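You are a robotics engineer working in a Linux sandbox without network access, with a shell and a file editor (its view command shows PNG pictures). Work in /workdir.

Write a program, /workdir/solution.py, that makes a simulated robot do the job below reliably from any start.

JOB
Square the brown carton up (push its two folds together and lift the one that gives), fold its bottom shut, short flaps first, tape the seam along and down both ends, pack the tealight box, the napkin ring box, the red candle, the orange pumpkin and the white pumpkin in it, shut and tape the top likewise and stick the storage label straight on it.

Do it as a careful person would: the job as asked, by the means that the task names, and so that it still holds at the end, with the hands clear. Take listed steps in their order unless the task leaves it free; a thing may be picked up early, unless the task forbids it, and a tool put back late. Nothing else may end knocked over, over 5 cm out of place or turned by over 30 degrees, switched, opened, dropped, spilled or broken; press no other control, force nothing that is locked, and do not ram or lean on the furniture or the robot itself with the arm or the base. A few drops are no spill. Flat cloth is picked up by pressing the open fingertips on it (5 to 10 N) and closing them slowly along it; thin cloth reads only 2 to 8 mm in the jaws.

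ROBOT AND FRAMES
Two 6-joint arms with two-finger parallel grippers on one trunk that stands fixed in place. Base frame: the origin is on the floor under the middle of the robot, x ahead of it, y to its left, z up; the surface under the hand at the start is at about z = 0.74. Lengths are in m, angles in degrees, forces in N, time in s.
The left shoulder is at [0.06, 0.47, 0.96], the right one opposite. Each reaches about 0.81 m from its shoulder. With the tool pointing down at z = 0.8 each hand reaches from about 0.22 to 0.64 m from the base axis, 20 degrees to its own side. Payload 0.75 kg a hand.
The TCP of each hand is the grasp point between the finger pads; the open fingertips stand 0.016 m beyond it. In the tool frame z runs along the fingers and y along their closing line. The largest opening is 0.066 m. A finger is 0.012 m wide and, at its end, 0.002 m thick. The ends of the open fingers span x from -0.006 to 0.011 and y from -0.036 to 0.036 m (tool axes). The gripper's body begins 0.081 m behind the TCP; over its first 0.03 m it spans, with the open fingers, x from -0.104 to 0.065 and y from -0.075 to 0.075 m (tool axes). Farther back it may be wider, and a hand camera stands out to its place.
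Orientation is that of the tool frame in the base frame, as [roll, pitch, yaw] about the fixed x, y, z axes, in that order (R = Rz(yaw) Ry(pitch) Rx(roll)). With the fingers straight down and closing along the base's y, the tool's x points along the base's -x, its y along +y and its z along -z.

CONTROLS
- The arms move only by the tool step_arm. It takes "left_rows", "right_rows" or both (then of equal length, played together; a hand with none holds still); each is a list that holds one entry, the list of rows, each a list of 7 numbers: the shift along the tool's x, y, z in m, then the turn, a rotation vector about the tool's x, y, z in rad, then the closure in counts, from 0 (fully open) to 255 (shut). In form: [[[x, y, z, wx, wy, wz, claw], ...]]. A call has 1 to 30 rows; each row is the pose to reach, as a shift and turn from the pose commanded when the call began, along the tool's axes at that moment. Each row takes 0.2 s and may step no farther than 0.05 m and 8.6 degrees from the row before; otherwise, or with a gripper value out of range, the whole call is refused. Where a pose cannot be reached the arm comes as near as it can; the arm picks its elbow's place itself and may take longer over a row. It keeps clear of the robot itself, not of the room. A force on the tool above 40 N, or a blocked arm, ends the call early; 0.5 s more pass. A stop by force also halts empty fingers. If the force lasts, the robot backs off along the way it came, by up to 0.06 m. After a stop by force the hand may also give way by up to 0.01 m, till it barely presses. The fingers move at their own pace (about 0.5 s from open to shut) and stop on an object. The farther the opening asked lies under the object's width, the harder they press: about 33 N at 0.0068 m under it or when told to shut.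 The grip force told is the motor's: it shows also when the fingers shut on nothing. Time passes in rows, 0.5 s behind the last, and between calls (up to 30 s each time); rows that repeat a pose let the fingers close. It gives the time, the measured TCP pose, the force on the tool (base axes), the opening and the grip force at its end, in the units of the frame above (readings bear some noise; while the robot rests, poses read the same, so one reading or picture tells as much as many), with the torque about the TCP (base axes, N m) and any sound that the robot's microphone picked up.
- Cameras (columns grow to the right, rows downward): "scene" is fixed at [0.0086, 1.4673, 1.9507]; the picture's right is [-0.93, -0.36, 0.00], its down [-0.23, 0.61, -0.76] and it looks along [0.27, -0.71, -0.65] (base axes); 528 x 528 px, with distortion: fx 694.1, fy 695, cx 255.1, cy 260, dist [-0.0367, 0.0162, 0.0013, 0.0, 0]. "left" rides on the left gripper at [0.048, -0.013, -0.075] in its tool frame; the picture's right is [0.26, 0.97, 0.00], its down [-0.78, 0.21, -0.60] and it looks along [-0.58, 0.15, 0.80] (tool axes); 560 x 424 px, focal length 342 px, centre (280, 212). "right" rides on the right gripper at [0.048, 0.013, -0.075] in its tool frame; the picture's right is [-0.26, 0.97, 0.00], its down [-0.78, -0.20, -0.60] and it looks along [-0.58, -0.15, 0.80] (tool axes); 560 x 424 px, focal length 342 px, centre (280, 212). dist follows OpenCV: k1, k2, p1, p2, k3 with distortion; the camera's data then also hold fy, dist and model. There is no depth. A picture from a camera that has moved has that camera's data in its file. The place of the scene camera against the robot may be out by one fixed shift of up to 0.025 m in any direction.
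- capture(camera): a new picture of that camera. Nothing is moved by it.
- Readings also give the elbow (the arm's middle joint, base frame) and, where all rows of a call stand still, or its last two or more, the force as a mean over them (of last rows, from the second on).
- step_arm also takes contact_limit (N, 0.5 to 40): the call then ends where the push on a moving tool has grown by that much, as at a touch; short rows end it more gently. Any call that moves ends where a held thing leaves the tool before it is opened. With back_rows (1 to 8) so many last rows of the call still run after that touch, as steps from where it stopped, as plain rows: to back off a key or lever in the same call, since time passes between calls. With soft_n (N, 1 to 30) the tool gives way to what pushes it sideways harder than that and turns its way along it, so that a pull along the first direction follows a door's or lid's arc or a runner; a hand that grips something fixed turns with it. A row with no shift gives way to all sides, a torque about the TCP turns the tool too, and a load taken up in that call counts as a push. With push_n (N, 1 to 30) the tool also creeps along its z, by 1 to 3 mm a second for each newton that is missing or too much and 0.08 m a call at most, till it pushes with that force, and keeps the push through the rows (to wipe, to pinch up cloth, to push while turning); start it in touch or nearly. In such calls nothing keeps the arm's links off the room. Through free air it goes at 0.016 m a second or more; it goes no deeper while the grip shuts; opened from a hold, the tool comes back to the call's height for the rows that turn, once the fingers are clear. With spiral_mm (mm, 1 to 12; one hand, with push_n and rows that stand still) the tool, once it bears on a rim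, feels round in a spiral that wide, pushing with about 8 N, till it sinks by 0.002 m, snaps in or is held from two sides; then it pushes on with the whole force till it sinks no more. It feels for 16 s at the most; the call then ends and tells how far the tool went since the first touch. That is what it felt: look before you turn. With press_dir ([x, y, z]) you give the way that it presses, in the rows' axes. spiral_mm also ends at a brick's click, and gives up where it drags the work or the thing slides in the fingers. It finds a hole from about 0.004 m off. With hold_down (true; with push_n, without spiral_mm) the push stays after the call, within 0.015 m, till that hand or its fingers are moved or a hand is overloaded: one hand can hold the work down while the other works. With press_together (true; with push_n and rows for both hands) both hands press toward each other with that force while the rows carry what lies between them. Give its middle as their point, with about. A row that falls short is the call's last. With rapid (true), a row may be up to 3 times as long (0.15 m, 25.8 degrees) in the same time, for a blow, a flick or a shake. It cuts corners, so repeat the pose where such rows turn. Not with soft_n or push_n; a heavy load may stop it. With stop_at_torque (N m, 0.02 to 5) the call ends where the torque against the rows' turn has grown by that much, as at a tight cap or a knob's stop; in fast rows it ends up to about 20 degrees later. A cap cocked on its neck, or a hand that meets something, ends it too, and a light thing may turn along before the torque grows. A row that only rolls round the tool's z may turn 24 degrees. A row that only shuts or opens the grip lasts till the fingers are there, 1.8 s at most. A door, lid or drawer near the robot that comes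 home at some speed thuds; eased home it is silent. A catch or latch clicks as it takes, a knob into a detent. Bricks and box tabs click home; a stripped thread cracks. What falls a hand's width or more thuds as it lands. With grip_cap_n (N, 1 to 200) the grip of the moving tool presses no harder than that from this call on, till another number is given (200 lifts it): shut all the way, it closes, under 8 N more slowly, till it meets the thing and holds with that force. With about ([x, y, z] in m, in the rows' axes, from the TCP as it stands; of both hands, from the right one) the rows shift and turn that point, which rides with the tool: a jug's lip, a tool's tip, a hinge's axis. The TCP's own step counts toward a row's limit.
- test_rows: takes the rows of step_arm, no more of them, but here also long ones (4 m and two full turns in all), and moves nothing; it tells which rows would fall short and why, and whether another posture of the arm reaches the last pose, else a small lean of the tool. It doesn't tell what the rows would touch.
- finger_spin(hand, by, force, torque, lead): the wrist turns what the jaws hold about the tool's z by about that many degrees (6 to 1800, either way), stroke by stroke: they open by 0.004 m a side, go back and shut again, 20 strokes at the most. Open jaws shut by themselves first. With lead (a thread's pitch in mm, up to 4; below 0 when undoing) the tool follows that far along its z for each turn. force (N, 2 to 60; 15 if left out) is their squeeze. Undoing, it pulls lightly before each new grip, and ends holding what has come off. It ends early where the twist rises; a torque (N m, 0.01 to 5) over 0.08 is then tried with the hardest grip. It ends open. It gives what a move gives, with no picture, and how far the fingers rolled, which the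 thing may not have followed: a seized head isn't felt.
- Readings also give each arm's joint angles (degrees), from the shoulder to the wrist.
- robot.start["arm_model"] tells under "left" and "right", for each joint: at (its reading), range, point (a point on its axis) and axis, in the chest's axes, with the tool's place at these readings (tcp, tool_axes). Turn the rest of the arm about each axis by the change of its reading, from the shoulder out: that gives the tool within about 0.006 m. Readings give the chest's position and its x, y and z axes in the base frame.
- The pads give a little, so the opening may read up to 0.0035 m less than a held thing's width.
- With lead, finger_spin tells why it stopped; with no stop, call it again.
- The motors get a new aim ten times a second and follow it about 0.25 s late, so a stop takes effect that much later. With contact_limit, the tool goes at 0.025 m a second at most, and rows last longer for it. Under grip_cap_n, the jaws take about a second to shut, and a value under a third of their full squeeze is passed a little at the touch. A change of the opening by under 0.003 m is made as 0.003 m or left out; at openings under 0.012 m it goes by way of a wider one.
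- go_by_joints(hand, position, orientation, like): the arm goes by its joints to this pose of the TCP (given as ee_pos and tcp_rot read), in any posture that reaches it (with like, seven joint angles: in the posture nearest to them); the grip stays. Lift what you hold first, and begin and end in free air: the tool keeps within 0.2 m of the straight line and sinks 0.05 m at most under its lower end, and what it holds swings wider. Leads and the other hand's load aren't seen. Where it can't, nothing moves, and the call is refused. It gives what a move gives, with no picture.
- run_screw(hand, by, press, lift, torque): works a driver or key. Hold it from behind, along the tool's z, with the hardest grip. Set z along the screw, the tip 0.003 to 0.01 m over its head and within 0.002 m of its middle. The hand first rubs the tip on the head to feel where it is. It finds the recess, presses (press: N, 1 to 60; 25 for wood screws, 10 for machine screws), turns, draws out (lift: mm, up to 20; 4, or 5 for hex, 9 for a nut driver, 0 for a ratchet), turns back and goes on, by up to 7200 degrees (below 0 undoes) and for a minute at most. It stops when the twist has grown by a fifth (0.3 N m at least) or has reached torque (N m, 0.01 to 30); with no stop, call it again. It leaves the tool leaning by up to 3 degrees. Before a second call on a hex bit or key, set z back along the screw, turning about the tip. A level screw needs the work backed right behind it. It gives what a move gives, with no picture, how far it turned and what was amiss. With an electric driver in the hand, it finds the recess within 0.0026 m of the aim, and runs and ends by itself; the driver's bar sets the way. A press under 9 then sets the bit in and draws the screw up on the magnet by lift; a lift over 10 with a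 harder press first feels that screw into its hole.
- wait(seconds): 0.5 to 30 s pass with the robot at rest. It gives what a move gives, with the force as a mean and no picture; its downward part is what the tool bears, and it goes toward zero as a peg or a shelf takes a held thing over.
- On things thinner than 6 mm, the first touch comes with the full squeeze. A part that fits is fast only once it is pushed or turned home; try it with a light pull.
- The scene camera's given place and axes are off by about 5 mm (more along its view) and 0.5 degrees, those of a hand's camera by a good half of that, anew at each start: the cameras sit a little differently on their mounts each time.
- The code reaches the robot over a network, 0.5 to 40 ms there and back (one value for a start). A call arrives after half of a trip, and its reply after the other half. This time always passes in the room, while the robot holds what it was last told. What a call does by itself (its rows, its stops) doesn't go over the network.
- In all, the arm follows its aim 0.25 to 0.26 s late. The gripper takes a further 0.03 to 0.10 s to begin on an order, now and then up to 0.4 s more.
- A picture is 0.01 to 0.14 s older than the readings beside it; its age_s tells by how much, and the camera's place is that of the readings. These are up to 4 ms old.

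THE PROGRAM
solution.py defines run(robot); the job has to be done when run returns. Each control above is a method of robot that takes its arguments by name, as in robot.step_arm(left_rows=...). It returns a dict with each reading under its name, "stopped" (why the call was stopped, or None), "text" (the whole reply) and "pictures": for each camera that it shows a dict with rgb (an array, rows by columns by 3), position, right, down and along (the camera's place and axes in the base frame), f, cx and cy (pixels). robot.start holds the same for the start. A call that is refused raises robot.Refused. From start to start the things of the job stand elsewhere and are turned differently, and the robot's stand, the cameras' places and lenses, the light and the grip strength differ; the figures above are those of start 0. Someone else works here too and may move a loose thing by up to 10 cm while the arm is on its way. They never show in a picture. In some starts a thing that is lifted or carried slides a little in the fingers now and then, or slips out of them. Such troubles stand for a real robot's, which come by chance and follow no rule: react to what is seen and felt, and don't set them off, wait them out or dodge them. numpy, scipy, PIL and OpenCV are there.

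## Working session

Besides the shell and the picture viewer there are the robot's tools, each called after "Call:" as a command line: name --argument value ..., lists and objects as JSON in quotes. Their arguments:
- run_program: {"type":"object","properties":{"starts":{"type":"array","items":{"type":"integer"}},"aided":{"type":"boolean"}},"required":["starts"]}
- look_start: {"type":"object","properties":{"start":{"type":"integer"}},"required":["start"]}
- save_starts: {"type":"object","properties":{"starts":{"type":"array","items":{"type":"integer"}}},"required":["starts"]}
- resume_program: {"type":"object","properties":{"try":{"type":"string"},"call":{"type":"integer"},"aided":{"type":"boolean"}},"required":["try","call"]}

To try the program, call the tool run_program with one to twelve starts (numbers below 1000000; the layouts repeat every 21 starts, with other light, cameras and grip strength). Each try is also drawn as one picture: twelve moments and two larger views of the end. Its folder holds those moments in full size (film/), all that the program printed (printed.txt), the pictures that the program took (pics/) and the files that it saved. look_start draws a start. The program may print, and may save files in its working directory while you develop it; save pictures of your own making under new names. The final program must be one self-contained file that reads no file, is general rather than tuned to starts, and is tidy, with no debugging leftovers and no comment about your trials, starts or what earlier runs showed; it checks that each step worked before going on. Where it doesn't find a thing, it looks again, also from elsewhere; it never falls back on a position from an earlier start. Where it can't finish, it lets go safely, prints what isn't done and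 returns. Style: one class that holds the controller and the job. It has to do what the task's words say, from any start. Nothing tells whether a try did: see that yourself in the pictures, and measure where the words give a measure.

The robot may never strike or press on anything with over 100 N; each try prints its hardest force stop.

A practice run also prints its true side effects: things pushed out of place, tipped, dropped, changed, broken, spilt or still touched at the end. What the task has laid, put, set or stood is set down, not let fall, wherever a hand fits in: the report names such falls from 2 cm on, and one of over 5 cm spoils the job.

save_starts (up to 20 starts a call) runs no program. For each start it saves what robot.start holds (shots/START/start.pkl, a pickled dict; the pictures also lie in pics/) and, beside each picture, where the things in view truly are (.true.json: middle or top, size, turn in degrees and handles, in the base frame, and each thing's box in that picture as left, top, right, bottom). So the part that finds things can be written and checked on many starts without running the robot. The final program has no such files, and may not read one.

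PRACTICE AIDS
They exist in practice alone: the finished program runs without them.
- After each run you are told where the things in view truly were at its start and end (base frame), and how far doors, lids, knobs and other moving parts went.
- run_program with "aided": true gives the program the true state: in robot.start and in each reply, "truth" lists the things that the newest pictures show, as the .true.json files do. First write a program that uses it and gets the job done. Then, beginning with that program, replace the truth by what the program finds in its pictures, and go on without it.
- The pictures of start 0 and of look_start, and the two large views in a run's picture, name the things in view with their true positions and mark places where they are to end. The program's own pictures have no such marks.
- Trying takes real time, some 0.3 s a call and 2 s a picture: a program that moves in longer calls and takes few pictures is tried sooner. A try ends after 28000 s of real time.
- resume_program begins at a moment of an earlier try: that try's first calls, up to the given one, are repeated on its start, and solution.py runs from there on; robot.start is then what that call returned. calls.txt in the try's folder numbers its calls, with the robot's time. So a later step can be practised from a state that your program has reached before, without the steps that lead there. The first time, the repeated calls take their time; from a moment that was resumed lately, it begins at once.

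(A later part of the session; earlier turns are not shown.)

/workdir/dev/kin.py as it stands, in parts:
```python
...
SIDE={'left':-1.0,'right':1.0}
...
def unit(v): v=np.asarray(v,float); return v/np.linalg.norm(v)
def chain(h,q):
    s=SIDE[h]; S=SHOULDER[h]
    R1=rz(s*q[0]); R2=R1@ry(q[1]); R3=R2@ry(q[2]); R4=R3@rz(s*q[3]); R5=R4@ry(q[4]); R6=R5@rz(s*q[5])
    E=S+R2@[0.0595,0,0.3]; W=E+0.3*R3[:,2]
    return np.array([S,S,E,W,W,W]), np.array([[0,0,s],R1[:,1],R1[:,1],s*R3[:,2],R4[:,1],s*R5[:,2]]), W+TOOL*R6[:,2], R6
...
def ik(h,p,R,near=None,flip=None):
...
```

View /tmp/a.png

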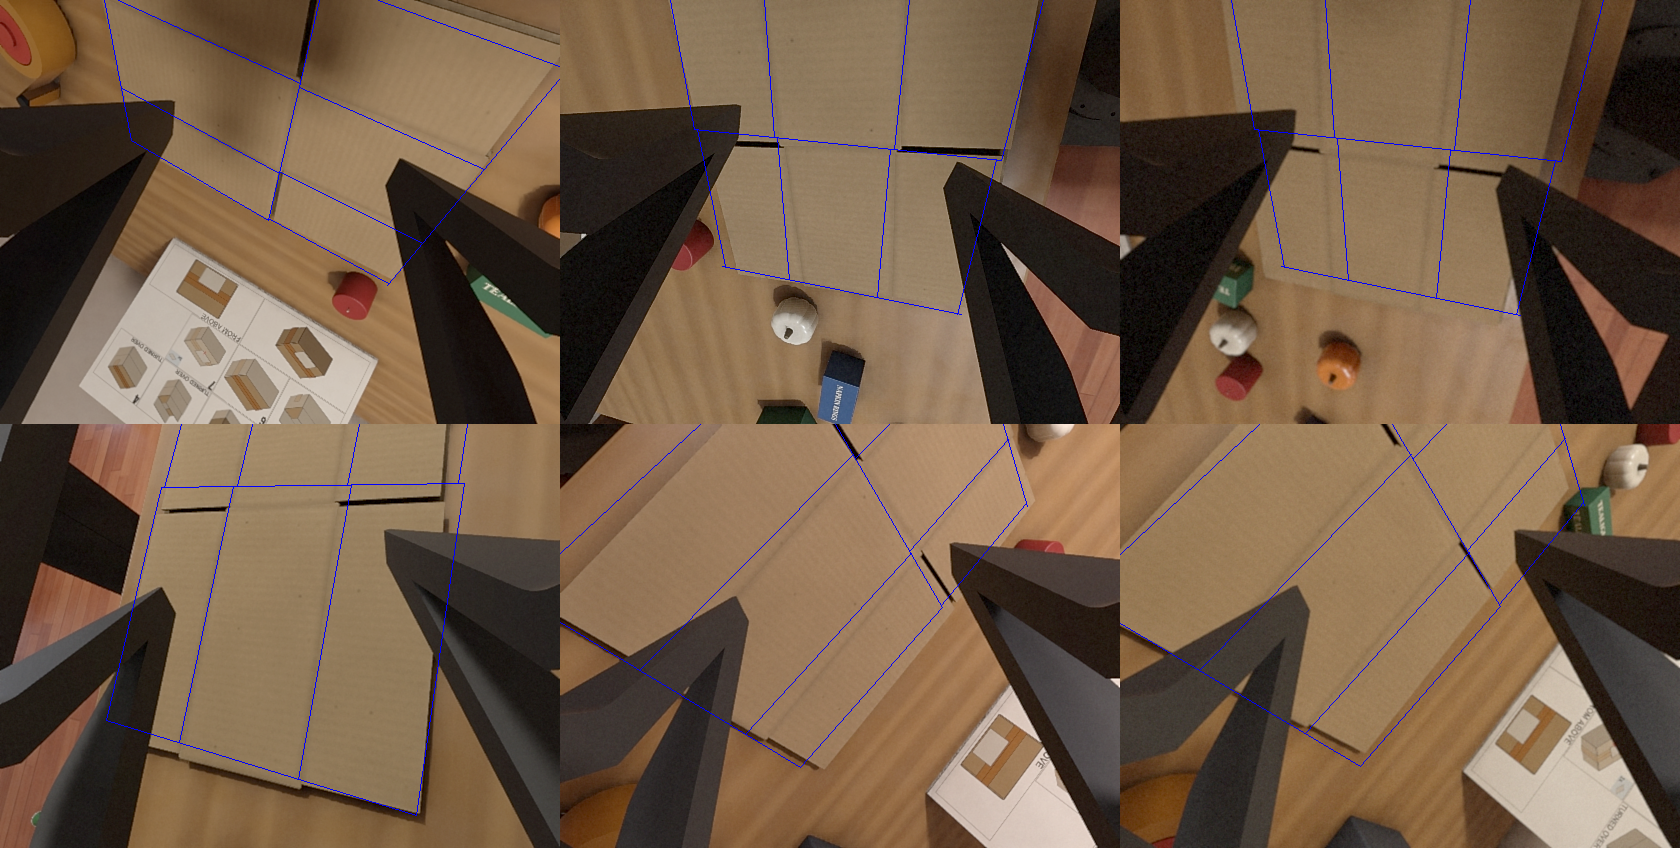

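```bash
cd /workdir; cat > dev/ba0.py <<'E'
import sys; sys.path.insert(0,'/workdir/dev')
from kin import *
import pickle, cv2, os
import scipy.sparse as sp
np.set_printoptions(precision=2,suppress=True,linewidth=170)
def mount(h):
    s=SIDE[h]
    C=np.array([[-0.256*s,0.9667,0],[-0.7757,-0.2057*s,-0.5966],[-0.5768,-0.1525*s,0.8025]]).T
    u,_,v=np.linalg.svd(C)
    return np.array([0.048,0.0136*s,-0.0748+0.0005*s]),u@v
def fmask(h):
    m=np.full((424,560),255,np.uint8)
    for poly in ([(0,262),(162,156),(182,188),(135,424),(0,424)],[(378,100),(560,110),(560,424),(520,424),(378,140)]):
        cv2.fillPoly(m,[np.array(poly)],0)
    return m if h=='right' else m[:,::-1].copy()
def qpic(h,P,near):
    m,C=mount(h); R=np.array([P['right'],P['down'],P['along']]).T@C.T
    u,_,v=np.linalg.svd(R); R=u@v
    return ik(h,P['position']-R@m,R,near)[0]
def load(path):
    if os.path.exists(path+'/m.pkl'): return pickle.load(open(path+'/m.pkl','rb'))
    L=pickle.load(open(path+'/log.pkl','rb'))['log']; V=[]
    sift=cv2.SIFT_create(1500,contrastThreshold=0.012)
    for x in L:
        if 'pic' not in x: continue
        h=x['h']; P=x['pic']; g=cv2.cvtColor((255*(P['rgb']/255)**0.6).astype(np.uint8),cv2.COLOR_RGB2GRAY)
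        k,d=sift.detectAndCompute(g,fmask(h)); d=np.sqrt(d/d.sum(1,keepdims=True))
        u=np.array([p.pt for p in k])-0.25; r=np.c_[(u+0.5-[P['cx'],P['cy']])/P['f'],np.ones(len(u))]; r/=np.linalg.norm(r,axis=1,keepdims=True)
        V.append(dict(h=h,q=qpic(h,P,x['q']),qc=x['q'],mv=x['q']-x['q0'],r=r,d=d,sz=np.array([p.size for p in k]),C=np.array([P['right'],P['down'],P['along']]).T,c=P['position']))
    M=[]
    for i in range(len(V)):
        for j in range(i):
            a,b=V[i],V[j]; bl=b['c']-a['c']
            if np.linalg.norm(bl)<0.04: continue
            S=a['d']@b['d'].T; D=np.sqrt(np.maximum(2-2*S,0)); k=D.argmin(1); p=np.partition(D,1,axis=1)
            ok=(p[:,0]<0.8*p[:,1])&(D.argmin(0)[k]==np.arange(len(k)))
            r1=a['r'][ok]; r2=b['r'][k[ok]]; d1=r1@a['C'].T; d2=r2@b['C'].T; bh=unit(bl)
            e=np.cross(d1,d2)@bh/np.sqrt((np.cross(d1,bh)**2).sum(1)+(np.cross(d2,bh)**2).sum(1))
            g=np.abs(e)<0.1
            if g.sum()<10: continue
            E,inl=cv2.findEssentialMat(r1[g,:2]/r1[g,2:],r2[g,:2]/r2[g,2:],np.eye(3),cv2.RANSAC,0.999,1.0/342)
            if inl is None or inl.sum()<12: continue
            inl=inl.ravel()>0
            M.append((i,j,r1[g][inl],r2[g][inl]))
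    for v in V: v.pop('d')
    pickle.dump((V,M),open(path+'/m.pkl','wb')); return V,M
def grav(h,q):
    P,A,p,R=chain(h,q); g=np.array([0,0,-9.81])
    ms=[(0.79,P[1]+0.69*(P[2]-P[1]),2),(0.32,P[2]+0.35*(P[3]-P[2]),3),(0.41,P[2]+0.84*(P[3]-P[2]),3),(0.75,P[3]+R@[-0.008,0,0.095],6)]
    return np.array([sum(A[j]@np.cross(c-P[j],m*g) for m,c,n in ms if j<n) for j in range(6)])
def solve(V,M,basis,sig,sv=0.3,it=14):
    nb=len(sig); n=len(V); NA=nb+6; N=2*NA+6*n
    prior=np.r_[np.tile(np.r_[np.radians(sig),[0.002]*3,[np.radians(0.25)]*3],2),np.radians([sv]*6*n)]
    x=np.zeros(N); B=[basis(v) for v in V]
    for k in range(it):
        cams=[]; Jc=np.zeros((6*n,N))
        for i,v in enumerate(V):
            h=v['h']; o=NA*(h=='right'); dq=B[i]@x[o:o+nb]+x[2*NA+6*i:2*NA+6*i+6]
            P,A,p,R=chain(h,v['q']+dq); m,C=mount(h); c=p+R@(m+x[o+nb:o+nb+3]); Rc=R@Rotation.from_rotvec(x[o+nb+3:o+nb+6]).as_matrix()@C
            J=np.r_[np.cross(A,c-P).T,A.T]; cams.append((c,Rc)); v['dq']=dq; v['cam']=(c,Rc)
            Jc[6*i:6*i+6,o:o+nb]=J@B[i]; Jc[6*i:6*i+6,2*NA+6*i:2*NA+6*i+6]=J; Jc[6*i:6*i+3,o+nb:o+nb+3]=R; Jc[6*i+3:6*i+6,o+nb+3:o+nb+6]=R
        H=np.zeros((6*n,6*n)); g=np.zeros(6*n); es=[]; sc=max(0.5,20*0.5**k)/342
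        for i,j,r1,r2 in M:
            d1=r1@cams[i][1].T; d2=r2@cams[j][1].T; b=cams[j][0]-cams[i][0]; l=np.linalg.norm(b); b=b/l
            nr=np.sqrt((np.cross(d1,b)**2).sum(1)+(np.cross(d2,b)**2).sum(1)); cr=np.cross(d1,d2); e=cr@b/nr
            J=np.c_[-cr/l,np.cross(d1,np.cross(d2,b)),cr/l,np.cross(d2,np.cross(b,d1))]/nr[:,None]
            w=1/(1+(e/sc)**2)**2/sc**2*0.3; ix=np.r_[6*i:6*i+6,6*j:6*j+6]
            H[np.ix_(ix,ix)]+=J.T@(J*w[:,None]); g[ix]+=J.T@(w*e); es.append(e)
        A_=Jc.T@H@Jc+np.diag(prior**-2.)
        x-=np.linalg.solve(A_,Jc.T@g+x/prior**2)
    es=np.concatenate(es); sd=np.sqrt(np.diag(np.linalg.inv(A_)))
    print('matches',len(es),'med px',np.median(np.abs(es))*342)
    for o in (0,NA): print(np.degrees(x[o:o+nb]).reshape(-1,6),'\n sd',np.degrees(sd[o:o+nb]),'\n mount',x[o+nb:o+nb+3]*1e3,np.degrees(x[o+nb+3:o+nb+6]))
    res=np.degrees(x[2*NA:]).reshape(-1,6); print('res std',res.std(0)); return x,res
if __name__=='__main__':
  for st in [5,1,15]:
    V,M=load(f'/workdir/runs/004_start{st}')
    def basis(v):
        t=grav(v['h'],v['q'])
        return np.c_[np.eye(6),np.diag(t),np.diag(np.tanh(t/0.05)),np.diag(np.tanh(v['mv']/0.02))]
    print(st,len(M)); x,res=solve(V,M,basis,[2]*6+[1]*6+[.01,.01,.01,1,1,1]+[.5]*6)
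E
time python3 dev/ba0.py
```

```text
5 318
matches 9524 med px 0.1791929761122852
[[-0.86 -0.32  0.59  0.77  0.67 -2.73]
 [ 0.   -0.04 -0.01  0.07  0.12 -0.  ]
 [ 0.   -0.    0.   -0.03 -0.05  0.04]
 [ 0.   -0.01 -0.04  0.01  0.01 -0.01]] 
 sd [0.12 0.75 1.34 0.18 0.18 0.32 1.   0.08 0.37 0.64 0.75 1.   0.01 0.01 0.01 0.18 0.18 0.26 0.08 0.09 0.1  0.09 0.09 0.08] 
 mount [-2.41 -0.15  0.45] [-0.09 -0.06  0.05]
[[-0.55 -0.44  0.46  3.08 -1.41  0.58]
 [ 0.    0.   -0.05 -0.33  0.    0.  ]
 [ 0.   -0.    0.   -0.11 -0.05 -0.01]
 [-0.01 -0.02 -0.02 -0.   -0.03  0.  ]] 
 sd [0.13 0.42 1.2  0.15 0.15 0.28 1.   0.05 0.35 0.58 0.84 1.   0.01 0.01 0.01 0.18 0.14 0.24 0.09 0.09 0.09 0.08 0.09 0.08] 
 mount [-1.45  0.42  0.63] [ 0.03 -0.19 -0.  ]
res std [0.04 0.04 0.06 0.03 0.05 0.05]
1 303
matches 8423 med px 0.21005246157218838
[[-0.2  -0.33  0.49  1.2  -0.39 -4.25]
 [ 0.    0.01 -0.02  0.02 -0.18 -0.02]
 [ 0.   -0.    0.   -0.17 -0.01 -0.4 ]
 [-0.01 -0.01 -0.05 -0.01 -0.03  0.04]] 
 sd [0.2  0.91 1.49 0.26 0.33 0.46 1.   0.09 0.43 0.78 0.89 1.   0.01 0.01 0.01 0.26 0.23 0.62 0.09 0.12 0.13 0.12 0.11 0.12] 
 mount [-1.37 -0.38 -0.04] [ 0.18 -0.07  0.08]
[[-0.11  0.32  0.    0.12  1.1   3.29]
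 [ 0.   -0.04 -0.08 -0.38 -0.17  0.01]
 [ 0.    0.    0.   -0.01 -0.01  0.11]
 [-0.03  0.   -0.02 -0.03 -0.04 -0.03]] 
 sd [0.21 0.5  1.32 0.22 0.16 0.28 1.   0.06 0.37 0.59 0.73 1.   0.01 0.01 0.01 0.14 0.15 0.28 0.08 0.08 0.09 0.08 0.08 0.08] 
 mount [ 1.5  -2.43  1.19] [-0.48  0.3   0.09]
res std [0.04 0.06 0.04 0.04 0.04 0.03]
15 464
matches 15806 med px 0.21525485219991133
[[-1.2   0.3  -0.17  2.8  -1.51  0.45]
 [ 0.   -0.05 -0.02 -0.06 -0.02  0.  ]
 [ 0.    0.   -0.    0.01 -0.01  0.02]
 [-0.01  0.04 -0.05  0.    0.02  0.  ]] 
 sd [0.15 0.64 1.32 0.21 0.22 0.35 1.   0.07 0.38 0.73 0.85 1.   0.01 0.01 0.01 0.21 0.19 0.38 0.09 0.1  0.11 0.1  0.11 0.11] 
 mount [-0.38  1.07  0.41] [-0.06  0.03 -0.02]
[[ 0.57  0.25  0.05 -1.08 -3.66  2.31]
 [ 0.   -0.04  0.02 -0.19 -0.11  0.01]
 [ 0.    0.    0.   -0.02  0.02  0.09]
 [-0.04  0.   -0.06 -0.01 -0.04 -0.02]] 
 sd [0.15 0.49 1.31 0.23 0.16 0.28 1.   0.06 0.36 0.64 0.74 1.   0.01 0.01 0.01 0.14 0.16 0.27 0.09 0.08 0.09 0.09 0.08 0.08] 
 mount [-1.06 -2.99  1.79] [ 0.02 -0.09  0.07]
res std [0.05 0.06 0.05 0.05 0.05 0.04]
real	1m20.663s
user	2m19.233s
sys	0m5.278s
```

```bash
cd /workdir; cat > /tmp/s.py <<'E'
import sys; sys.path.insert(0,'/workdir/dev')
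from ba0 import *
ims=[]
for st in [5,1,15]:
    V,M=load(f'/workdir/runs/004_start{st}')
    def basis(v):
        t=grav(v['h'],v['q'])
        return np.c_[np.eye(6),np.diag(t),np.diag(np.degrees(v['qc']-v['q']))]
    x,res=solve(V,M,basis,[1,1,1,3,3,3]+[.2]*6+[.2]*6,sv=0.05,it=10)
    D=pickle.load(open(f'runs/004_start{st}/log.pkl','rb')); L=[x for x in D['log'] if 'pic' in x]
    c=np.array(D['T']['brown carton inside']['top'])+[0.05,0,0]; c[2]=0
    pickle.dump([(v['h'],v['cam'],l['pic']['rgb']) for v,l in zip(V,L)],open(f'/tmp/cams{st}.pkl','wb'))
    X,Y=np.meshgrid(np.arange(-.16,.16,0.0005),np.arange(-.31,.14,0.0005)); W=np.stack([X,Y,0.754-np.clip(Y+0.05,0,1)*0.035],-1)+c
    acc=0;n=0
    for v,l in zip(V,L):
        u=(W-v['cam'][0])@v['cam'][1]; u=(u[...,:2]/u[...,2:]*341.8+[279.5,211.5]).astype(np.float32)
        m=cv2.remap(fmask(v['h']),u,None,cv2.INTER_NEAREST)[...,None]>0
        acc=acc+m*cv2.remap(l['pic']['rgb'],u,None,cv2.INTER_LINEAR,borderMode=cv2.BORDER_REPLICATE).astype(float); n=n+m
    im=np.clip(acc/np.maximum(n,1)*1.6,0,255).astype(np.uint8)[...,::-1].copy()
    for x in (-0.14,-0.0555,0.0555,0.14):
        for y in (-0.29,-0.05,0.12): cv2.drawMarker(im,(int(round((x+.16)*2000)),int(round((y+.31)*2000))),(255,0,0),cv2.MARKER_CROSS,9)
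    ims.append(im)
cv2.imwrite('/tmp/a.png',np.hstack(ims))
E
OMP_NUM_THREADS=1 python3 /tmp/s.py
```

```text
matches 9524 med px 0.19398397148940982
[[-0.79 -0.71  0.74  0.81  0.56 -2.62]
 [ 0.    0.01 -0.    0.11 -0.02  0.  ]
 [ 0.01 -0.03 -0.05 -0.04 -0.02  0.02]] 
 sd [0.06 0.29 0.41 0.05 0.06 0.27 0.2  0.03 0.12 0.14 0.14 0.2  0.11 0.03 0.05 0.08 0.07 0.07] 
 mount [-2.52 -0.08  0.01] [-0.04 -0.05  0.03]
[[-0.59 -0.35  0.57  3.21 -1.42  0.61]
 [ 0.    0.01 -0.05 -0.35 -0.09  0.01]
 [ 0.04  0.01  0.01  0.04  0.02  0.05]] 
 sd [0.07 0.16 0.34 0.04 0.05 0.25 0.2  0.02 0.1  0.1  0.15 0.2  0.08 0.03 0.04 0.06 0.08 0.07] 
 mount [-0.9   0.78 -0.56] [ 0.09 -0.22 -0.01]
res std [0.01 0.01 0.01 0.01 0.01 0.01]
matches 8423 med px 0.21776572386325882
[[-0.32 -0.28  0.28  1.34 -0.58 -4.72]
 [ 0.    0.02  0.04  0.01 -0.03 -0.  ]
 [-0.04  0.02  0.04 -0.02 -0.04  0.02]] 
 sd [0.1  0.4  0.5  0.08 0.11 0.31 0.2  0.04 0.13 0.16 0.17 0.2  0.13 0.04 0.06 0.1  0.09 0.12] 
 mount [-1.33 -0.66 -0.32] [0.3  0.02 0.05]
[[-0.33  0.35 -0.25  0.13  0.98  3.33]
 [ 0.   -0.02  0.03 -0.05  0.02  0.01]
 [-0.01  0.01 -0.   -0.02 -0.07 -0.02]] 
 sd [0.1  0.18 0.36 0.05 0.05 0.25 0.2  0.02 0.1  0.13 0.15 0.2  0.08 0.02 0.04 0.06 0.1  0.07] 
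 mount [ 2.63 -2.29 -0.69] [-0.52  0.37  0.06]
res std [0.01 0.01 0.01 0.01 0.01 0.01]
matches 15806 med px 0.22220329997560323
[[-1.17  0.06 -0.36  2.83 -1.68  0.36]
 [ 0.   -0.01  0.05  0.13  0.03  0.  ]
 [-0.01  0.02 -0.03 -0.09 -0.02  0.03]] 
 sd [0.07 0.28 0.38 0.06 0.08 0.28 0.2  0.02 0.11 0.15 0.16 0.2  0.1  0.03 0.05 0.1  0.09 0.1 ] 
 mount [-0.09  1.15 -0.57] [-0.01  0.15 -0.02]
[[ 0.39  0.17  0.25 -0.96 -3.59  2.28]
 [ 0.   -0.01 -0.05 -0.11  0.06  0.01]
 [-0.04  0.01 -0.04 -0.06 -0.05 -0.03]] 
 sd [0.07 0.17 0.35 0.05 0.05 0.25 0.2  0.01 0.1  0.12 0.15 0.2  0.1  0.02 0.04 0.06 0.06 0.07] 
 mount [ 0.11 -3.   -0.66] [ 0.04 -0.12  0.06]
res std [0.01 0.01 0.01 0.01 0.01 0.01]
```

View /tmp/a.png

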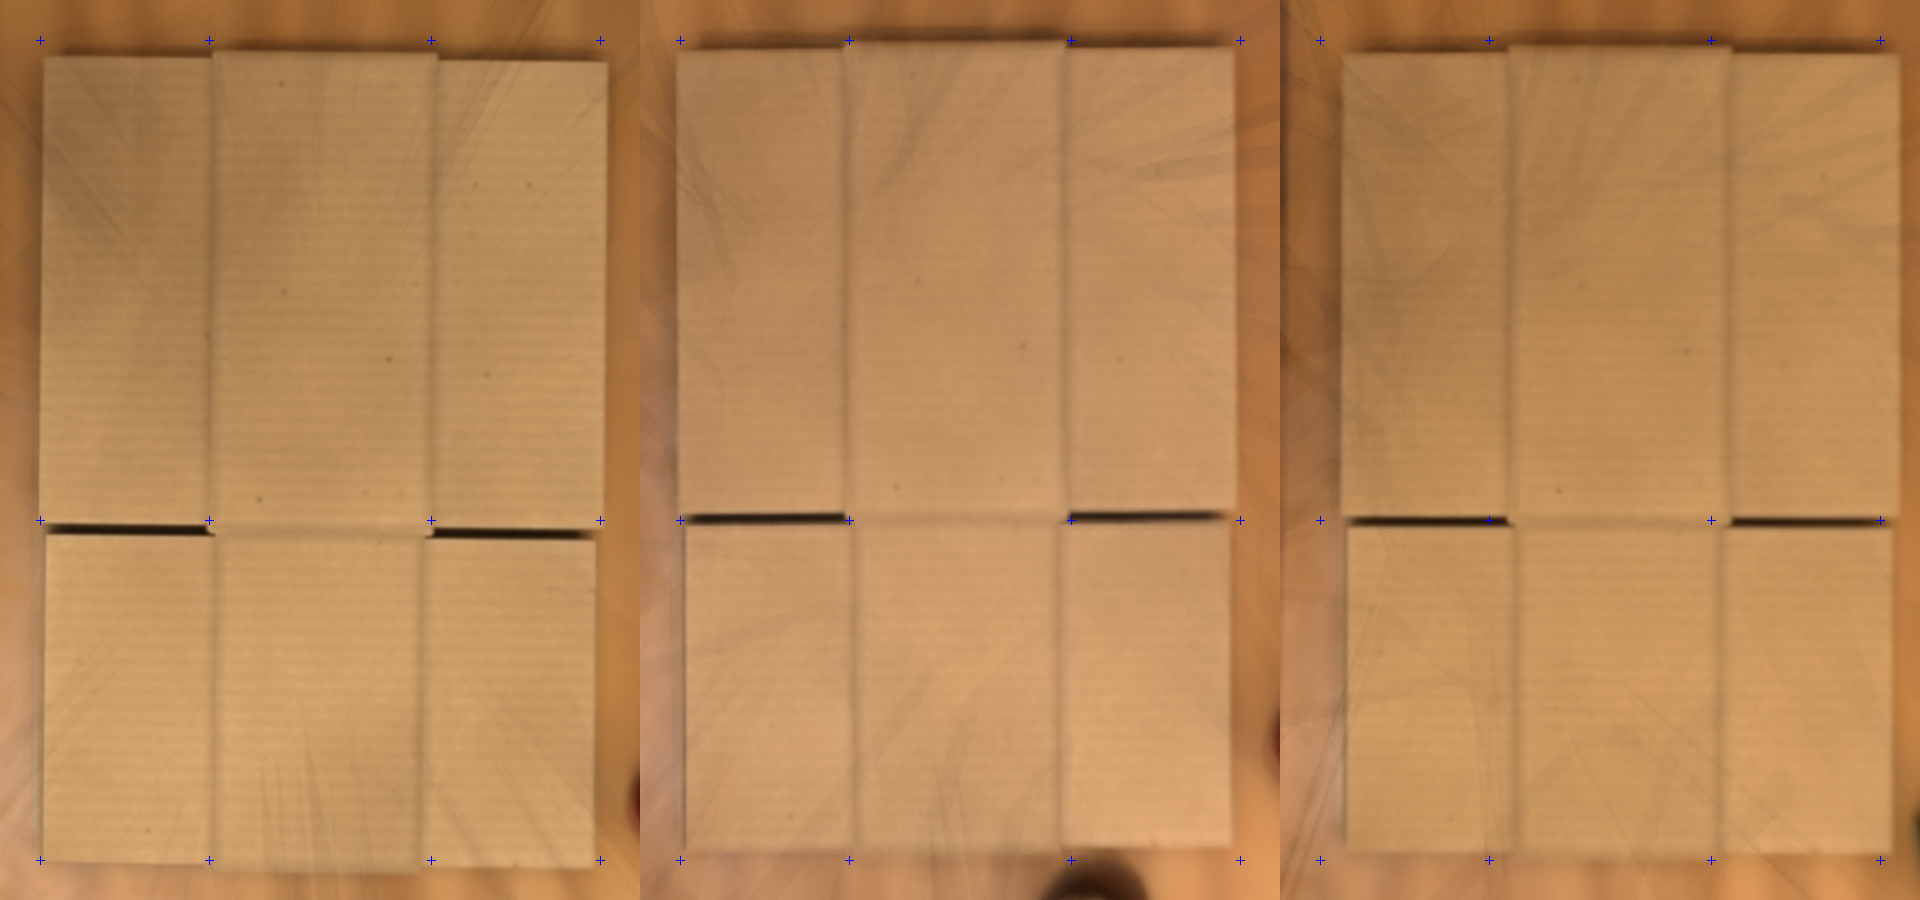

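```bash
cd /workdir; cat > dev/ba1.py <<'E'
from ba0 import *
def cam(h,q,t,x):
    # x: 6 offsets, 6 mount, 3 base shift, 2 base tilt, 3 link lengths, 6 compliance
    P,A,p,R=chain(h,q+x[:6]+x[20:26]*t); m,C=mount(h)
    u=unit(P[2]-P[1]); f=unit(P[3]-P[2])
    c=p+R@(m+x[6:9])+u*x[17]+f*x[18]+A[1]*x[19]; Rc=R@Rotation.from_rotvec(x[9:12]).as_matrix()@C
    T=Rotation.from_rotvec([x[15],x[16],0]).as_matrix(); S=SHOULDER[h]
    J=np.zeros((6,26)); J[:,:6]=np.r_[np.cross(A,c-P).T,A.T]; J[:3,6:9]=R; J[3:,9:12]=R; J[:3,12:15]=np.eye(3)
    for k in (0,1): e=np.eye(3)[k]; J[:3,15+k]=np.cross(e,c-S); J[3:,15+k]=e
    J[:3,17]=u; J[:3,18]=f; J[:3,19]=A[1]; J[:,20:]=J[:,:6]*t
    return S+T@(c-S)+x[12:15],T@Rc,J
def solve(V,M,prior,it=10,verbose=True):
    n=len(V); NA=26; N=52; prior=np.tile(prior,2); x=np.zeros(N); G=[grav(v['h'],v['q']) for v in V]
    I=np.concatenate([[i]*len(a) for i,j,a,b in M]); K=np.concatenate([[j]*len(a) for i,j,a,b in M]); R1=np.concatenate([m[2] for m in M]); R2=np.concatenate([m[3] for m in M])
    for k in range(it):
        c=np.zeros((n,3)); R=np.zeros((n,3,3)); Jc=np.zeros((n,6,N))
        for i,v in enumerate(V):
            o=NA*(v['h']=='right'); c[i],R[i],Jc[i,:,o:o+NA]=cam(v['h'],v['q'],G[i],x[o:o+NA]); v['cam']=(c[i],R[i])
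        sc=max(0.5,20*0.6**k)/342
        d1=np.einsum('nij,nj->ni',R[I],R1); d2=np.einsum('nij,nj->ni',R[K],R2); b=c[K]-c[I]; l=np.linalg.norm(b,axis=1,keepdims=True); b=b/l
        nr=np.sqrt((np.cross(d1,b)**2).sum(1)+(np.cross(d2,b)**2).sum(1)); cr=np.cross(d1,d2); e=(cr*b).sum(1)/nr
        J=(np.einsum('ni,nij->nj',np.c_[-cr/l,np.cross(d1,np.cross(d2,b))],Jc[I])+np.einsum('ni,nij->nj',np.c_[cr/l,np.cross(d2,np.cross(b,d1))],Jc[K]))/nr[:,None]
        w=1/(1+(e/sc)**2)**2/sc**2*0.5
        A_=J.T@(J*w[:,None])+np.diag(prior**-2.); x-=np.linalg.solve(A_,J.T@(w*e)+x/prior**2)
    sd=np.sqrt(np.diag(np.linalg.inv(A_))); u=np.r_[[57.3]*6,[1e3]*3,[57.3]*3,[1e3]*3,[57.3]*2,[1e3]*3,[57.3]*6]; on=prior[:26]>1e-6
    if verbose:
      print('cost',((e/sc)**2/(1+(e/sc)**2)).sum().round(1))
      for o in (0,NA): print('  ',(x[o:o+NA]*u)[on]);
      print(' sd',(sd[:NA]*u)[on])
    t=(np.cross(b*l,d2)*cr).sum(1)/(cr*cr).sum(1); X=c[I]+t[:,None]*d1
    return x,X[(np.abs(e)<sc)&(np.linalg.norm(cr,axis=1)>0.3)]
if __name__=='__main__':
  r=np.radians; z=1e-7
  for st in [5,1,15]:
    V,M=load(f'/workdir/runs/004_start{st}'); print('START',st)
    for ex in ([z]*14,[.01]*3+[z]*11,[.01]*3+[.01]*2+[.003]*3+[z]*6,[.01]*3+[z]*5+[r(.3)]*6):
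        x,X=solve(V,M,np.r_[r([1,1,1,3,3,3]),[.002]*3,[r(.25)]*3,ex],it=16)
        X=X[(np.abs(X[:,2]-0.75)<0.03)&(X[:,0]>0.3)&(X[:,0]<0.6)]; print('   z hist',np.histogram(X[:,2],np.arange(0.724,0.77,0.002))[0])
E
OMP_NUM_THREADS=1 python3 dev/ba1.py
```

```text
START 5
cost 2836.7
   [-0.74 -0.05  0.44  0.77  0.42 -2.46 -3.3   0.01  0.62  0.02  0.01  0.03]
   [-0.7  -0.15  0.42  3.22 -1.46  0.58 -0.92  0.8   1.36  0.13 -0.28 -0.01]
 sd [0.01 0.04 0.04 0.01 0.02 0.25 0.24 0.25 0.53 0.02 0.02 0.25]
   z hist [  0   0   0   1   0   2  11   7   9  14  13  30  89 160  41   4   0   0   1   0   1   6   3]
cost 2730.0
   [-0.49 -0.09  0.35  0.77  0.42 -2.23 -3.2   0.25  0.6   0.08  0.    0.02  0.14  2.43 -1.02]
   [-0.46  0.03  0.34  3.24 -1.49  0.65 -0.91  0.65  0.76  0.08 -0.24 -0.01 -0.14 -2.43  1.02]
 sd [0.55 0.05 0.04 0.01 0.02 0.25 0.24 0.25 0.53 0.02 0.02 0.25 8.38 7.08 7.08]
   z hist [  0   0   1   0   0   5   6  10   6   9  16  26 118 134  38   6   0   0   1   0   3   6   5]
cost 2578.4
   [-0.68 -0.46  0.44  0.69  0.49 -2.57 -2.65 -0.27 -1.61 -0.08 -0.09  0.04  0.47 -2.85 -0.99 -0.06  0.28 -3.21 -3.27 -0.42]
   [-0.61  0.23  0.31  3.22 -1.5   0.58 -0.99  0.26 -1.44  0.05 -0.23 -0.   -0.47  2.85  0.99  0.14 -0.3  -2.51 -2.59  0.85]
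 sd [0.55 0.1  0.05 0.02 0.03 0.25 0.33 0.25 0.95 0.02 0.02 0.25 8.36 7.36 7.69 0.37 0.41 1.37 1.33 0.4 ]
   z hist [  0   0   0   0   0   1   0   4   5  10   3  11  22  29 160 141  18   4   0   0   1   1   6]
cost 2627.6
   [-0.5  -0.39  0.37  0.73  0.43 -2.3  -2.44 -0.11  0.73  0.02 -0.08  0.03  0.24  1.93  1.89  0.    0.02  0.07  0.27  0.09 -0.08]
   [-0.46 -0.24  0.57  3.25 -1.37  0.67 -0.3   0.72 -1.77  0.06 -0.26 -0.01 -0.24 -1.93 -1.89  0.    0.   -0.08 -0.35 -0.18  0.09]
 sd [0.55 0.16 0.19 0.01 0.03 0.26 0.25 0.25 0.71 0.02 0.02 0.25 8.38 7.08 7.09 0.3  0.01 0.05 0.07 0.08 0.27]
   z hist [  0   0   0   0   0   0   3   9   7   9  10  19  46 193  90  15   3   0   0   1   0   3   5]
START 1
cost 2545.7
   [-0.25  0.12  0.07  1.43 -0.51 -4.8  -0.53 -0.6  -2.29  0.36  0.02  0.04]
   [-0.45  0.24 -0.04  0.16  1.05  3.31  3.76 -1.96 -4.03 -0.51  0.34  0.06]
 sd [0.03 0.09 0.1  0.02 0.05 0.26 0.28 0.4  0.71 0.04 0.04 0.25]
   z hist [  0   0   0   1   0   0   1   7   6   4   5   9  44 203 108  10   4   1   0   1   2   2   0]
cost 2540.7
   [-0.22  0.27 -0.01  1.46 -0.57 -4.66 -0.29 -0.96 -1.73  0.34 -0.01  0.05 -0.58  0.9   0.94]
   [-0.32  0.24 -0.05  0.16  1.05  3.32  3.82 -1.94 -4.19 -0.51  0.33  0.06  0.58 -0.9  -0.94]
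 sd [0.55 0.12 0.12 0.03 0.05 0.28 0.33 0.43 0.77 0.04 0.04 0.25 8.38 7.1  7.09]
   z hist [  0   0   1   0   0   1   2  10   2   3   7  14  82 223  46   9   1   1   0   2   2   1   1]
cost 2529.0
   [-0.25 -0.09  0.28  1.32 -0.59 -4.74 -1.11 -0.6  -0.54  0.28 -0.02  0.05 -0.7  -3.12  1.41 -0.09  0.09 -2.56 -0.81 -1.37]
   [-0.36  0.26 -0.06  0.17  1.06  3.33  3.39 -2.02 -5.62 -0.51  0.33  0.08  0.7   3.12 -1.41 -0.   -0.08 -3.01 -3.12 -0.24]
 sd [0.56 0.2  0.15 0.06 0.06 0.3  0.47 0.46 1.28 0.05 0.05 0.25 8.38 7.39 7.69 0.38 0.41 1.53 1.43 1.2 ]
   z hist [  0   0   0   1   0   0   1   0   9   4   6   7  11  69 236  46  10   1   1   0   1   3   1]
cost 2500.6
   [-0.3   0.12  0.15  1.42 -0.58 -4.77 -0.71 -0.79 -0.75  0.34  0.04  0.05 -0.3   0.71  0.7   0.    0.   -0.    0.18  0.01 -0.01]
   [-0.35  0.48 -0.34  0.14  1.01  3.33  3.51 -2.19 -2.81 -0.53  0.34  0.06  0.3  -0.71 -0.7   0.   -0.02  0.04 -0.04  0.03 -0.04]
 sd [0.55 0.33 0.35 0.04 0.07 0.29 0.35 0.44 1.06 0.05 0.05 0.25 8.38 7.11 7.11 0.3  0.02 0.08 0.14 0.16 0.3 ]
   z hist [  0   0   1   0   0   0   5   7   5   3   7  29 156 157  24   7   0   1   0   2   3   0   1]
START 15
cost 5196.6
   [-1.11  0.16 -0.3   2.87 -1.69  0.47  1.5   0.89 -5.43  0.02  0.13 -0.02]
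   [ 0.4   0.18  0.09 -0.93 -3.58  2.26  2.12 -2.25 -4.57  0.09 -0.21  0.05]
 sd [0.02 0.06 0.06 0.01 0.03 0.25 0.23 0.31 0.53 0.02 0.03 0.25]
   z hist [  0   1   0   0   1   2   6   1   4   4   0   6  33 133 199  32  10   5   0   1   0   0   2]
cost 5130.4
   [-0.35  0.26 -0.52  2.85 -1.67  0.93  1.77 -0.24 -5.57 -0.01  0.1  -0.01  3.41  2.91 -0.84]
   [ 0.21  0.26  0.07 -0.92 -3.59  2.31  2.06 -2.34 -4.3   0.08 -0.21  0.05 -3.41 -2.91  0.84]
 sd [0.55 0.07 0.06 0.02 0.04 0.26 0.25 0.34 0.55 0.02 0.03 0.25 8.38 7.08 7.08]
   z hist [  1   0   0   0   1   3   5   1   5   4   2   9  39 216 143  16   8   0   0   0   1   0   2]
cost 5066.2
   [-0.15 -0.32 -0.36  2.83 -1.74  1.03  0.36  0.01 -2.82  0.01  0.05  0.    2.26 -5.04 -0.62  0.26  0.19 -2.6  -4.38  0.87]
   [ 0.08  0.28  0.04 -0.93 -3.6   2.36  1.34 -2.64 -7.82  0.07 -0.21  0.03 -2.26  5.04  0.62 -0.23 -0.22 -7.4  -6.17  0.67]
 sd [0.55 0.15 0.08 0.03 0.04 0.27 0.39 0.34 0.99 0.03 0.03 0.25 8.36 7.36 7.68 0.37 0.41 1.39 1.34 0.49]
   z hist [  0   0   0   0   0   0   3   1   6   3   7  11  13  10  77 252  84  11   2   1   0   0   1]
cost 5078.2
   [-0.29  0.33 -0.42  2.84 -1.77  1.01  1.36 -0.46 -2.97  0.01  0.14 -0.01  3.28  3.52 -0.04  0.   -0.   -0.01  0.45  0.2   0.03]
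   [ 0.25  0.47  0.25 -0.9  -3.62  2.36  2.14 -2.55 -3.96  0.05 -0.21  0.06 -3.28 -3.52  0.04  0.   -0.   -0.07  0.15  0.22 -0.06]
 sd [0.55 0.19 0.16 0.02 0.05 0.26 0.27 0.34 0.75 0.03 0.03 0.25 8.38 7.08 7.1  0.3  0.01 0.04 0.1  0.11 0.29]
   z hist [  0   0   0   3   3   4   4   6   1   6  14 109 250  52   9   1   0   1   0   0   0   1   0]
```

```bash
cd /workdir; cat > /tmp/s.py <<'E'
import sys; sys.path.insert(0,'/workdir/dev')
from ba0 import *
np.set_printoptions(precision=3,suppress=True,linewidth=170)
def meas(h,r,near):
    return ik(h,r[h+'_ee_pos'],Rotation.from_euler('xyz',r[h+'_tcp_rot'],degrees=True).as_matrix(),near)[0]
E=[];Dd=[];G=[];T=[]
for st in [5,1,15]:
  D=pickle.load(open(f'runs/004_start{st}/log.pkl','rb'));L=D['log']
  for x in L:
    if 'pic' in x and x['n']>5:
        h=x['h']; q=meas(h,x['r'],x['q']); P,A,p,R=chain(h,q)
        E.append(q-x['q']); Dd.append(x['q']-x['q0']); G.append(grav(h,q)); T.append(np.cross(A,p-P)@x['r'][h+'_force']+A@x['r'][h+'_moment'])
print([t for t in L[0]['scene']['truth'] if t['name']=='leaflet'])
E,Dd,G,T=map(np.array,(E,Dd,G,T))
for j in range(6):
    ok=np.abs(Dd[:,j])>0.04
    X=np.c_[G[:,j],np.sign(Dd[:,j]),np.sign(Dd[:,j])*np.abs(G[:,j])*(j in (1,2))][ok]; c=np.linalg.lstsq(X,np.degrees(E[ok,j]),rcond=1e-6)[0]
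    Y=np.c_[E[:,j],G[:,j]]; k=np.linalg.lstsq(Y,T[:,j],rcond=1e-6)[0]
    print(j,'sag/Nm, fric',c,(np.degrees(E[ok,j])-X@c).std().round(3),'| tau=',k,(T[:,j]-Y@k).std().round(3),T[:,j].std().round(3), 'G range',G[:,j].min().round(2),G[:,j].max().round(2))
import json,glob
for f in sorted(glob.glob('runs/003*/pics/*.true.json')): print(f)
E
python3 /tmp/s.py; grep -o "'leaflet'[^}]*}" runs/003_start5/printed.txt | tail -1 | cut -c1-300
```

```text
[]
0 sag/Nm, fric [ 0.    -0.096  0.   ] 0.091 | tau= [5.638 0.   ] 0.721 0.721 G range 0.0 0.0
1 sag/Nm, fric [ 0.149 -0.116 -0.093] 0.164 | tau= [11.201  0.025] 0.612 0.642 G range 3.75 9.08
2 sag/Nm, fric [ 0.156 -0.649  0.063] 0.261 | tau= [146.694  -0.36 ] 1.044 1.612 G range 2.85 3.8
3 sag/Nm, fric [ 0.653 -0.122  0.   ] 0.178 | tau= [2.142 0.242] 0.182 0.199 G range -0.46 0.47
4 sag/Nm, fric [ 0.204 -0.192  0.   ] 0.208 | tau= [-76.9    -0.114] 1.16 1.225 G range -0.32 0.38
5 sag/Nm, fric [ 2.794 -0.204  0.   ] 0.228 | tau= [ 2.032 -0.157] 0.034 0.036 G range -0.03 0.04
```

```bash
cd /workdir; python3 - <<'E'
s=open('dev/ba1.py').read()
s=s.replace("""        J=(np.einsum('ni,nij->nj',np.c_[-cr/l,np.cross(d1,np.cross(d2,b))],Jc[I])+np.einsum('ni,nij->nj',np.c_[cr/l,np.cross(d2,np.cross(b,d1))],Jc[K]))/nr[:,None]
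""","""        e_=(e/nr)[:,None]; a1=(d1*b).sum(1,keepdims=True); a2=(d2*b).sum(1,keepdims=True)
        g1=np.cross(d2,b)+e_*a1*b; g2=np.cross(b,d1)+e_*a2*b; gb=cr+e_*(a1*d1+a2*d2); gb=(gb-(gb*b).sum(1,keepdims=True)*b)/l
        J=(np.einsum('ni,nij->nj',np.c_[-gb,np.cross(d1,g1)],Jc[I])+np.einsum('ni,nij->nj',np.c_[gb,np.cross(d2,g2)],Jc[K]))
        for g,d,ii,rr in ((g1,d1,I,R1),(g2,d2,K,R2)):
            z=R[ii][:,:,2]; dd=(z-(z*d).sum(1,keepdims=True)*d)*rr[:,2:]; J[np.arange(len(J)),19+NA*HR[ii]]+=(g*dd).sum(1)
        J/=nr[:,None]
""")
s=s.replace("+A[1]*x[19]","").replace("J[:3,19]=A[1]; ","")
s=s.replace("    for k in range(it):\n        c=","    HR=np.array([v['h']=='right' for v in V]).astype(int); R10,R20=R1,R2\n    for k in range(it):\n        R1=R10.copy(); R2=R20.copy(); R1[:,2]*=1+x[19+NA*HR[I]]; R2[:,2]*=1+x[19+NA*HR[K]]; R1/=np.linalg.norm(R1,axis=1,keepdims=True); R2/=np.linalg.norm(R2,axis=1,keepdims=True)\n        c=")
s=s.replace("for ex in ([z]*14,[.01]*3+[z]*11,[.01]*3+[.01]*2+[.003]*3+[z]*6,[.01]*3+[z]*5+[r(.3)]*6):","for ex in ([z]*14,[z]*8+[r(.3)]*6,[.01]*3+[z]*5+[r(.3)]*6,[.01]*3+[.01]*2+[.003]*2+[.01]+[r(.3)]*6):")
open('dev/ba1.py','w').write(s)
E
OMP_NUM_THREADS=1 python3 dev/ba1.py | tr -s ' '
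```

```text
START 5
cost 2836.2
 [-0.74 -0.07 0.45 0.77 0.43 -2.5 -3.07 0.06 0.11 0.02 0.01 0.03]
 [-0.7 -0.16 0.42 3.22 -1.46 0.58 -0.66 0.86 0.9 0.13 -0.29 -0.01]
 sd [0.01 0.04 0.04 0.01 0.02 0.25 0.24 0.25 0.53 0.02 0.02 0.25]
 z hist [ 0 0 0 1 0 2 11 7 10 14 10 28 82 176 42 3 1 0 0 1 2 6 3]
cost 2687.0
 [-0.72 -0.91 0.76 0.7 0.52 -2.46 -2.18 -0.34 -1.34 -0.02 -0.05 0.03 0. 0.04 0.01 0.23 0.11 -0.02]
 [-0.58 -0.33 0.67 3.23 -1.38 0.58 -0.05 1.07 -2.15 0.11 -0.27 -0.01 0. 0.01 -0.09 -0.36 -0.18 0.08]
 sd [0.03 0.14 0.19 0.01 0.03 0.25 0.25 0.24 0.65 0.02 0.02 0.25 0.3 0.01 0.05 0.07 0.09 0.27]
 z hist [ 0 0 0 0 0 0 0 2 9 8 10 10 19 37 178 101 13 4 0 0 0 2 3]
cost 2624.4
 [-0.48 -0.47 0.36 0.73 0.44 -2.29 -2.23 -0.11 0.09 0.03 -0.08 0.03 0.27 2.02 1.78 0. 0.02 0.08 0.27 0.09 -0.09]
 [-0.44 -0.25 0.59 3.26 -1.36 0.68 -0.07 0.76 -2.37 0.06 -0.27 -0.01 -0.27 -2.02 -1.78 0. 0.01 -0.09 -0.36 -0.18 0.07]
 sd [0.55 0.16 0.19 0.01 0.03 0.26 0.25 0.25 0.71 0.02 0.02 0.25 8.38 7.08 7.09 0.3 0.01 0.05 0.07 0.09 0.27]
 z hist [ 0 0 0 0 0 0 0 10 9 8 10 15 41 175 117 18 4 0 0 0 1 2 5]
cost 2569.8
 [-0.61 -0.57 0.4 0.71 0.5 -2.53 -1.81 -0.47 -1.5 -0.06 -0.1 0.03 1.06 2.14 -0.54 -0.13 0.24 -0.46 0.21 -0.61 0. 0.02 0.05 0.15 0.04 -0.09]
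 [-0.55 0.18 0.49 3.27 -1.49 0.66 -0.24 0.59 -0.8 0.04 -0.23 -0. -1.06 -2.14 0.54 0.19 -0.23 1.27 0.88 -0.3 0. 0. -0.04 0. -0.04 -0.01]
 sd [0.55 0.21 0.2 0.02 0.04 0.26 0.42 0.27 1.07 0.03 0.03 0.25 8.38 7.37 7.71 0.37 0.41 1.42 1.36 1.39 0.3 0.01 0.05 0.12 0.1 0.28]
 z hist [ 0 0 0 0 1 0 6 9 7 4 12 27 42 194 97 10 3 0 0 0 1 7 5]
START 1
cost 2540.6
 [-0.26 0.12 0.05 1.43 -0.5 -4.82 -0.46 -0.52 -2.65 0.37 0.03 0.04]
 [-0.46 0.25 -0.05 0.16 1.05 3.3 3.92 -1.94 -4.45 -0.51 0.33 0.06]
 sd [0.03 0.09 0.1 0.02 0.05 0.26 0.28 0.4 0.71 0.04 0.04 0.25]
 z hist [ 0 0 0 1 0 0 1 6 7 4 5 7 46 201 108 12 4 0 1 1 1 3 0]
cost 2498.4
 [-0.34 -0.2 0.36 1.41 -0.55 -4.86 -0.78 -0.59 -1.69 0.35 0.07 0.04 0. 0.02 -0.01 0.19 -0.01 -0.01]
 [-0.4 0.48 -0.32 0.14 1.02 3.31 3.62 -2.17 -3.18 -0.53 0.34 0.06 0. -0.02 0.03 -0.05 0.03 -0.04]
 sd [0.04 0.25 0.33 0.03 0.06 0.26 0.3 0.41 0.86 0.05 0.04 0.25 0.3 0.02 0.08 0.13 0.16 0.3 ]
 z hist [ 0 0 1 0 0 0 2 8 2 5 7 13 78 229 44 9 2 1 0 2 1 2 1]
cost 2496.4
 [-0.28 0.12 0.17 1.42 -0.57 -4.75 -0.57 -0.8 -1.09 0.35 0.04 0.05 -0.33 0.9 0.83 0. 0. -0.01 0.19 0.02 -0.01]
 [-0.34 0.47 -0.32 0.15 1.03 3.33 3.68 -2.15 -3.34 -0.53 0.33 0.06 0.33 -0.9 -0.83 0. -0.02 0.03 -0.05 0.03 -0.04]
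 sd [0.55 0.33 0.35 0.04 0.07 0.29 0.35 0.44 1.06 0.05 0.05 0.25 8.38 7.11 7.11 0.3 0.02 0.08 0.14 0.16 0.3 ]
 z hist [ 0 0 1 0 0 0 4 9 5 3 6 24 150 166 25 7 1 1 0 2 3 0 1]
cost 2486.7
 [-0.32 -0.33 0.22 1.37 -0.56 -4.84 -0.29 -0.95 -1.19 0.28 0.03 0.05 -0.37 1.22 0.44 -0.09 0.04 -0.37 2.07 1.88 0. 0.02 0.06 0.11 -0.1 -0.01]
 [-0.37 0.57 -0.32 0.15 1.01 3.33 3.92 -2.12 -3.39 -0.53 0.34 0.06 0.37 -1.22 -0.44 0.06 -0.05 0.49 0.35 1.16 0. -0.02 0.03 0. 0.05 -0.07]
 sd [0.56 0.4 0.37 0.04 0.07 0.31 0.76 0.48 1.36 0.05 0.06 0.25 8.39 7.39 7.74 0.38 0.41 1.58 1.49 2.54 0.3 0.02 0.1 0.19 0.19 0.3 ]
 z hist [ 0 0 1 0 0 1 4 9 4 4 5 26 144 171 25 7 1 1 0 2 3 0 1]
START 15
cost 5182.9
 [-1.11 0.15 -0.31 2.88 -1.69 0.42 1.54 0.9 -6.05 0.02 0.16 -0.02]
 [ 0.37 0.19 0.07 -0.93 -3.58 2.25 2.38 -2.28 -5.21 0.09 -0.22 0.05]
 sd [0.02 0.06 0.06 0.01 0.03 0.25 0.23 0.31 0.53 0.02 0.03 0.25]
 z hist [ 0 1 0 0 0 3 5 3 4 4 0 6 31 129 212 31 10 5 0 1 0 0 1]
cost 5119.6
 [-1.06 -0.28 -0.48 2.81 -1.75 0.46 0.99 0.64 -4.12 0.04 0.24 -0.02 0. 0.03 0.11 0.54 0.29 0.02]
 [ 0.36 0.17 0.39 -0.92 -3.61 2.27 2.42 -2.3 -5.51 0.08 -0.2 0.05 0. 0.01 -0.07 0.08 0.19 0.02]
 sd [0.03 0.17 0.16 0.02 0.04 0.26 0.26 0.31 0.65 0.03 0.03 0.25 0.3 0.01 0.04 0.1 0.11 0.29]
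 z hist [ 1 0 0 0 3 3 2 4 4 2 5 12 67 246 84 12 1 0 0 1 0 1 1]
cost 5065.7
 [-0.27 0.29 -0.37 2.85 -1.77 1.02 1.5 -0.46 -3.66 0.03 0.15 -0.01 3.23 3.7 -0.15 0. 0. -0.03 0.44 0.22 0.04]
 [ 0.26 0.48 0.26 -0.9 -3.61 2.36 2.43 -2.54 -4.75 0.04 -0.22 0.06 -3.23 -3.7 0.15 0. -0. -0.08 0.16 0.22 -0.09]
 sd [0.55 0.19 0.16 0.02 0.05 0.26 0.27 0.34 0.75 0.03 0.03 0.25 8.39 7.08 7.1 0.3 0.01 0.04 0.1 0.11 0.29]
 z hist [ 0 0 0 3 3 2 4 5 3 5 14 94 244 74 7 3 0 1 0 1 1 1 0]
cost 5017.8
 [-0.19 -0.01 -0.36 2.81 -1.7 0.84 1.41 -0.34 -1.1 -0.03 0.06 -0.01 3.44 4.81 -1.11 0.16 0.35 3.22 1.14 -3.31 0. -0.02 -0.06 -0.03 -0.08 0.03]
 [ 0.02 0.53 0.19 -0.89 -3.64 2.36 2.4 -2.5 -5.51 0.05 -0.21 0.06 -3.44 -4.81 1.11 -0.13 -0.42 -1.09 0.4 -1.57 0. 0. -0.05 0.23 0.27 -0.06]
 sd [0.55 0.23 0.19 0.02 0.05 0.27 0.52 0.36 1.08 0.04 0.04 0.25 8.39 7.37 7.72 0.38 0.41 1.43 1.39 1.39 0.3 0.02 0.06 0.16 0.13 0.29]
 z hist [ 0 0 0 3 1 1 3 7 6 2 11 22 199 185 17 8 1 1 0 0 1 2 0]
```

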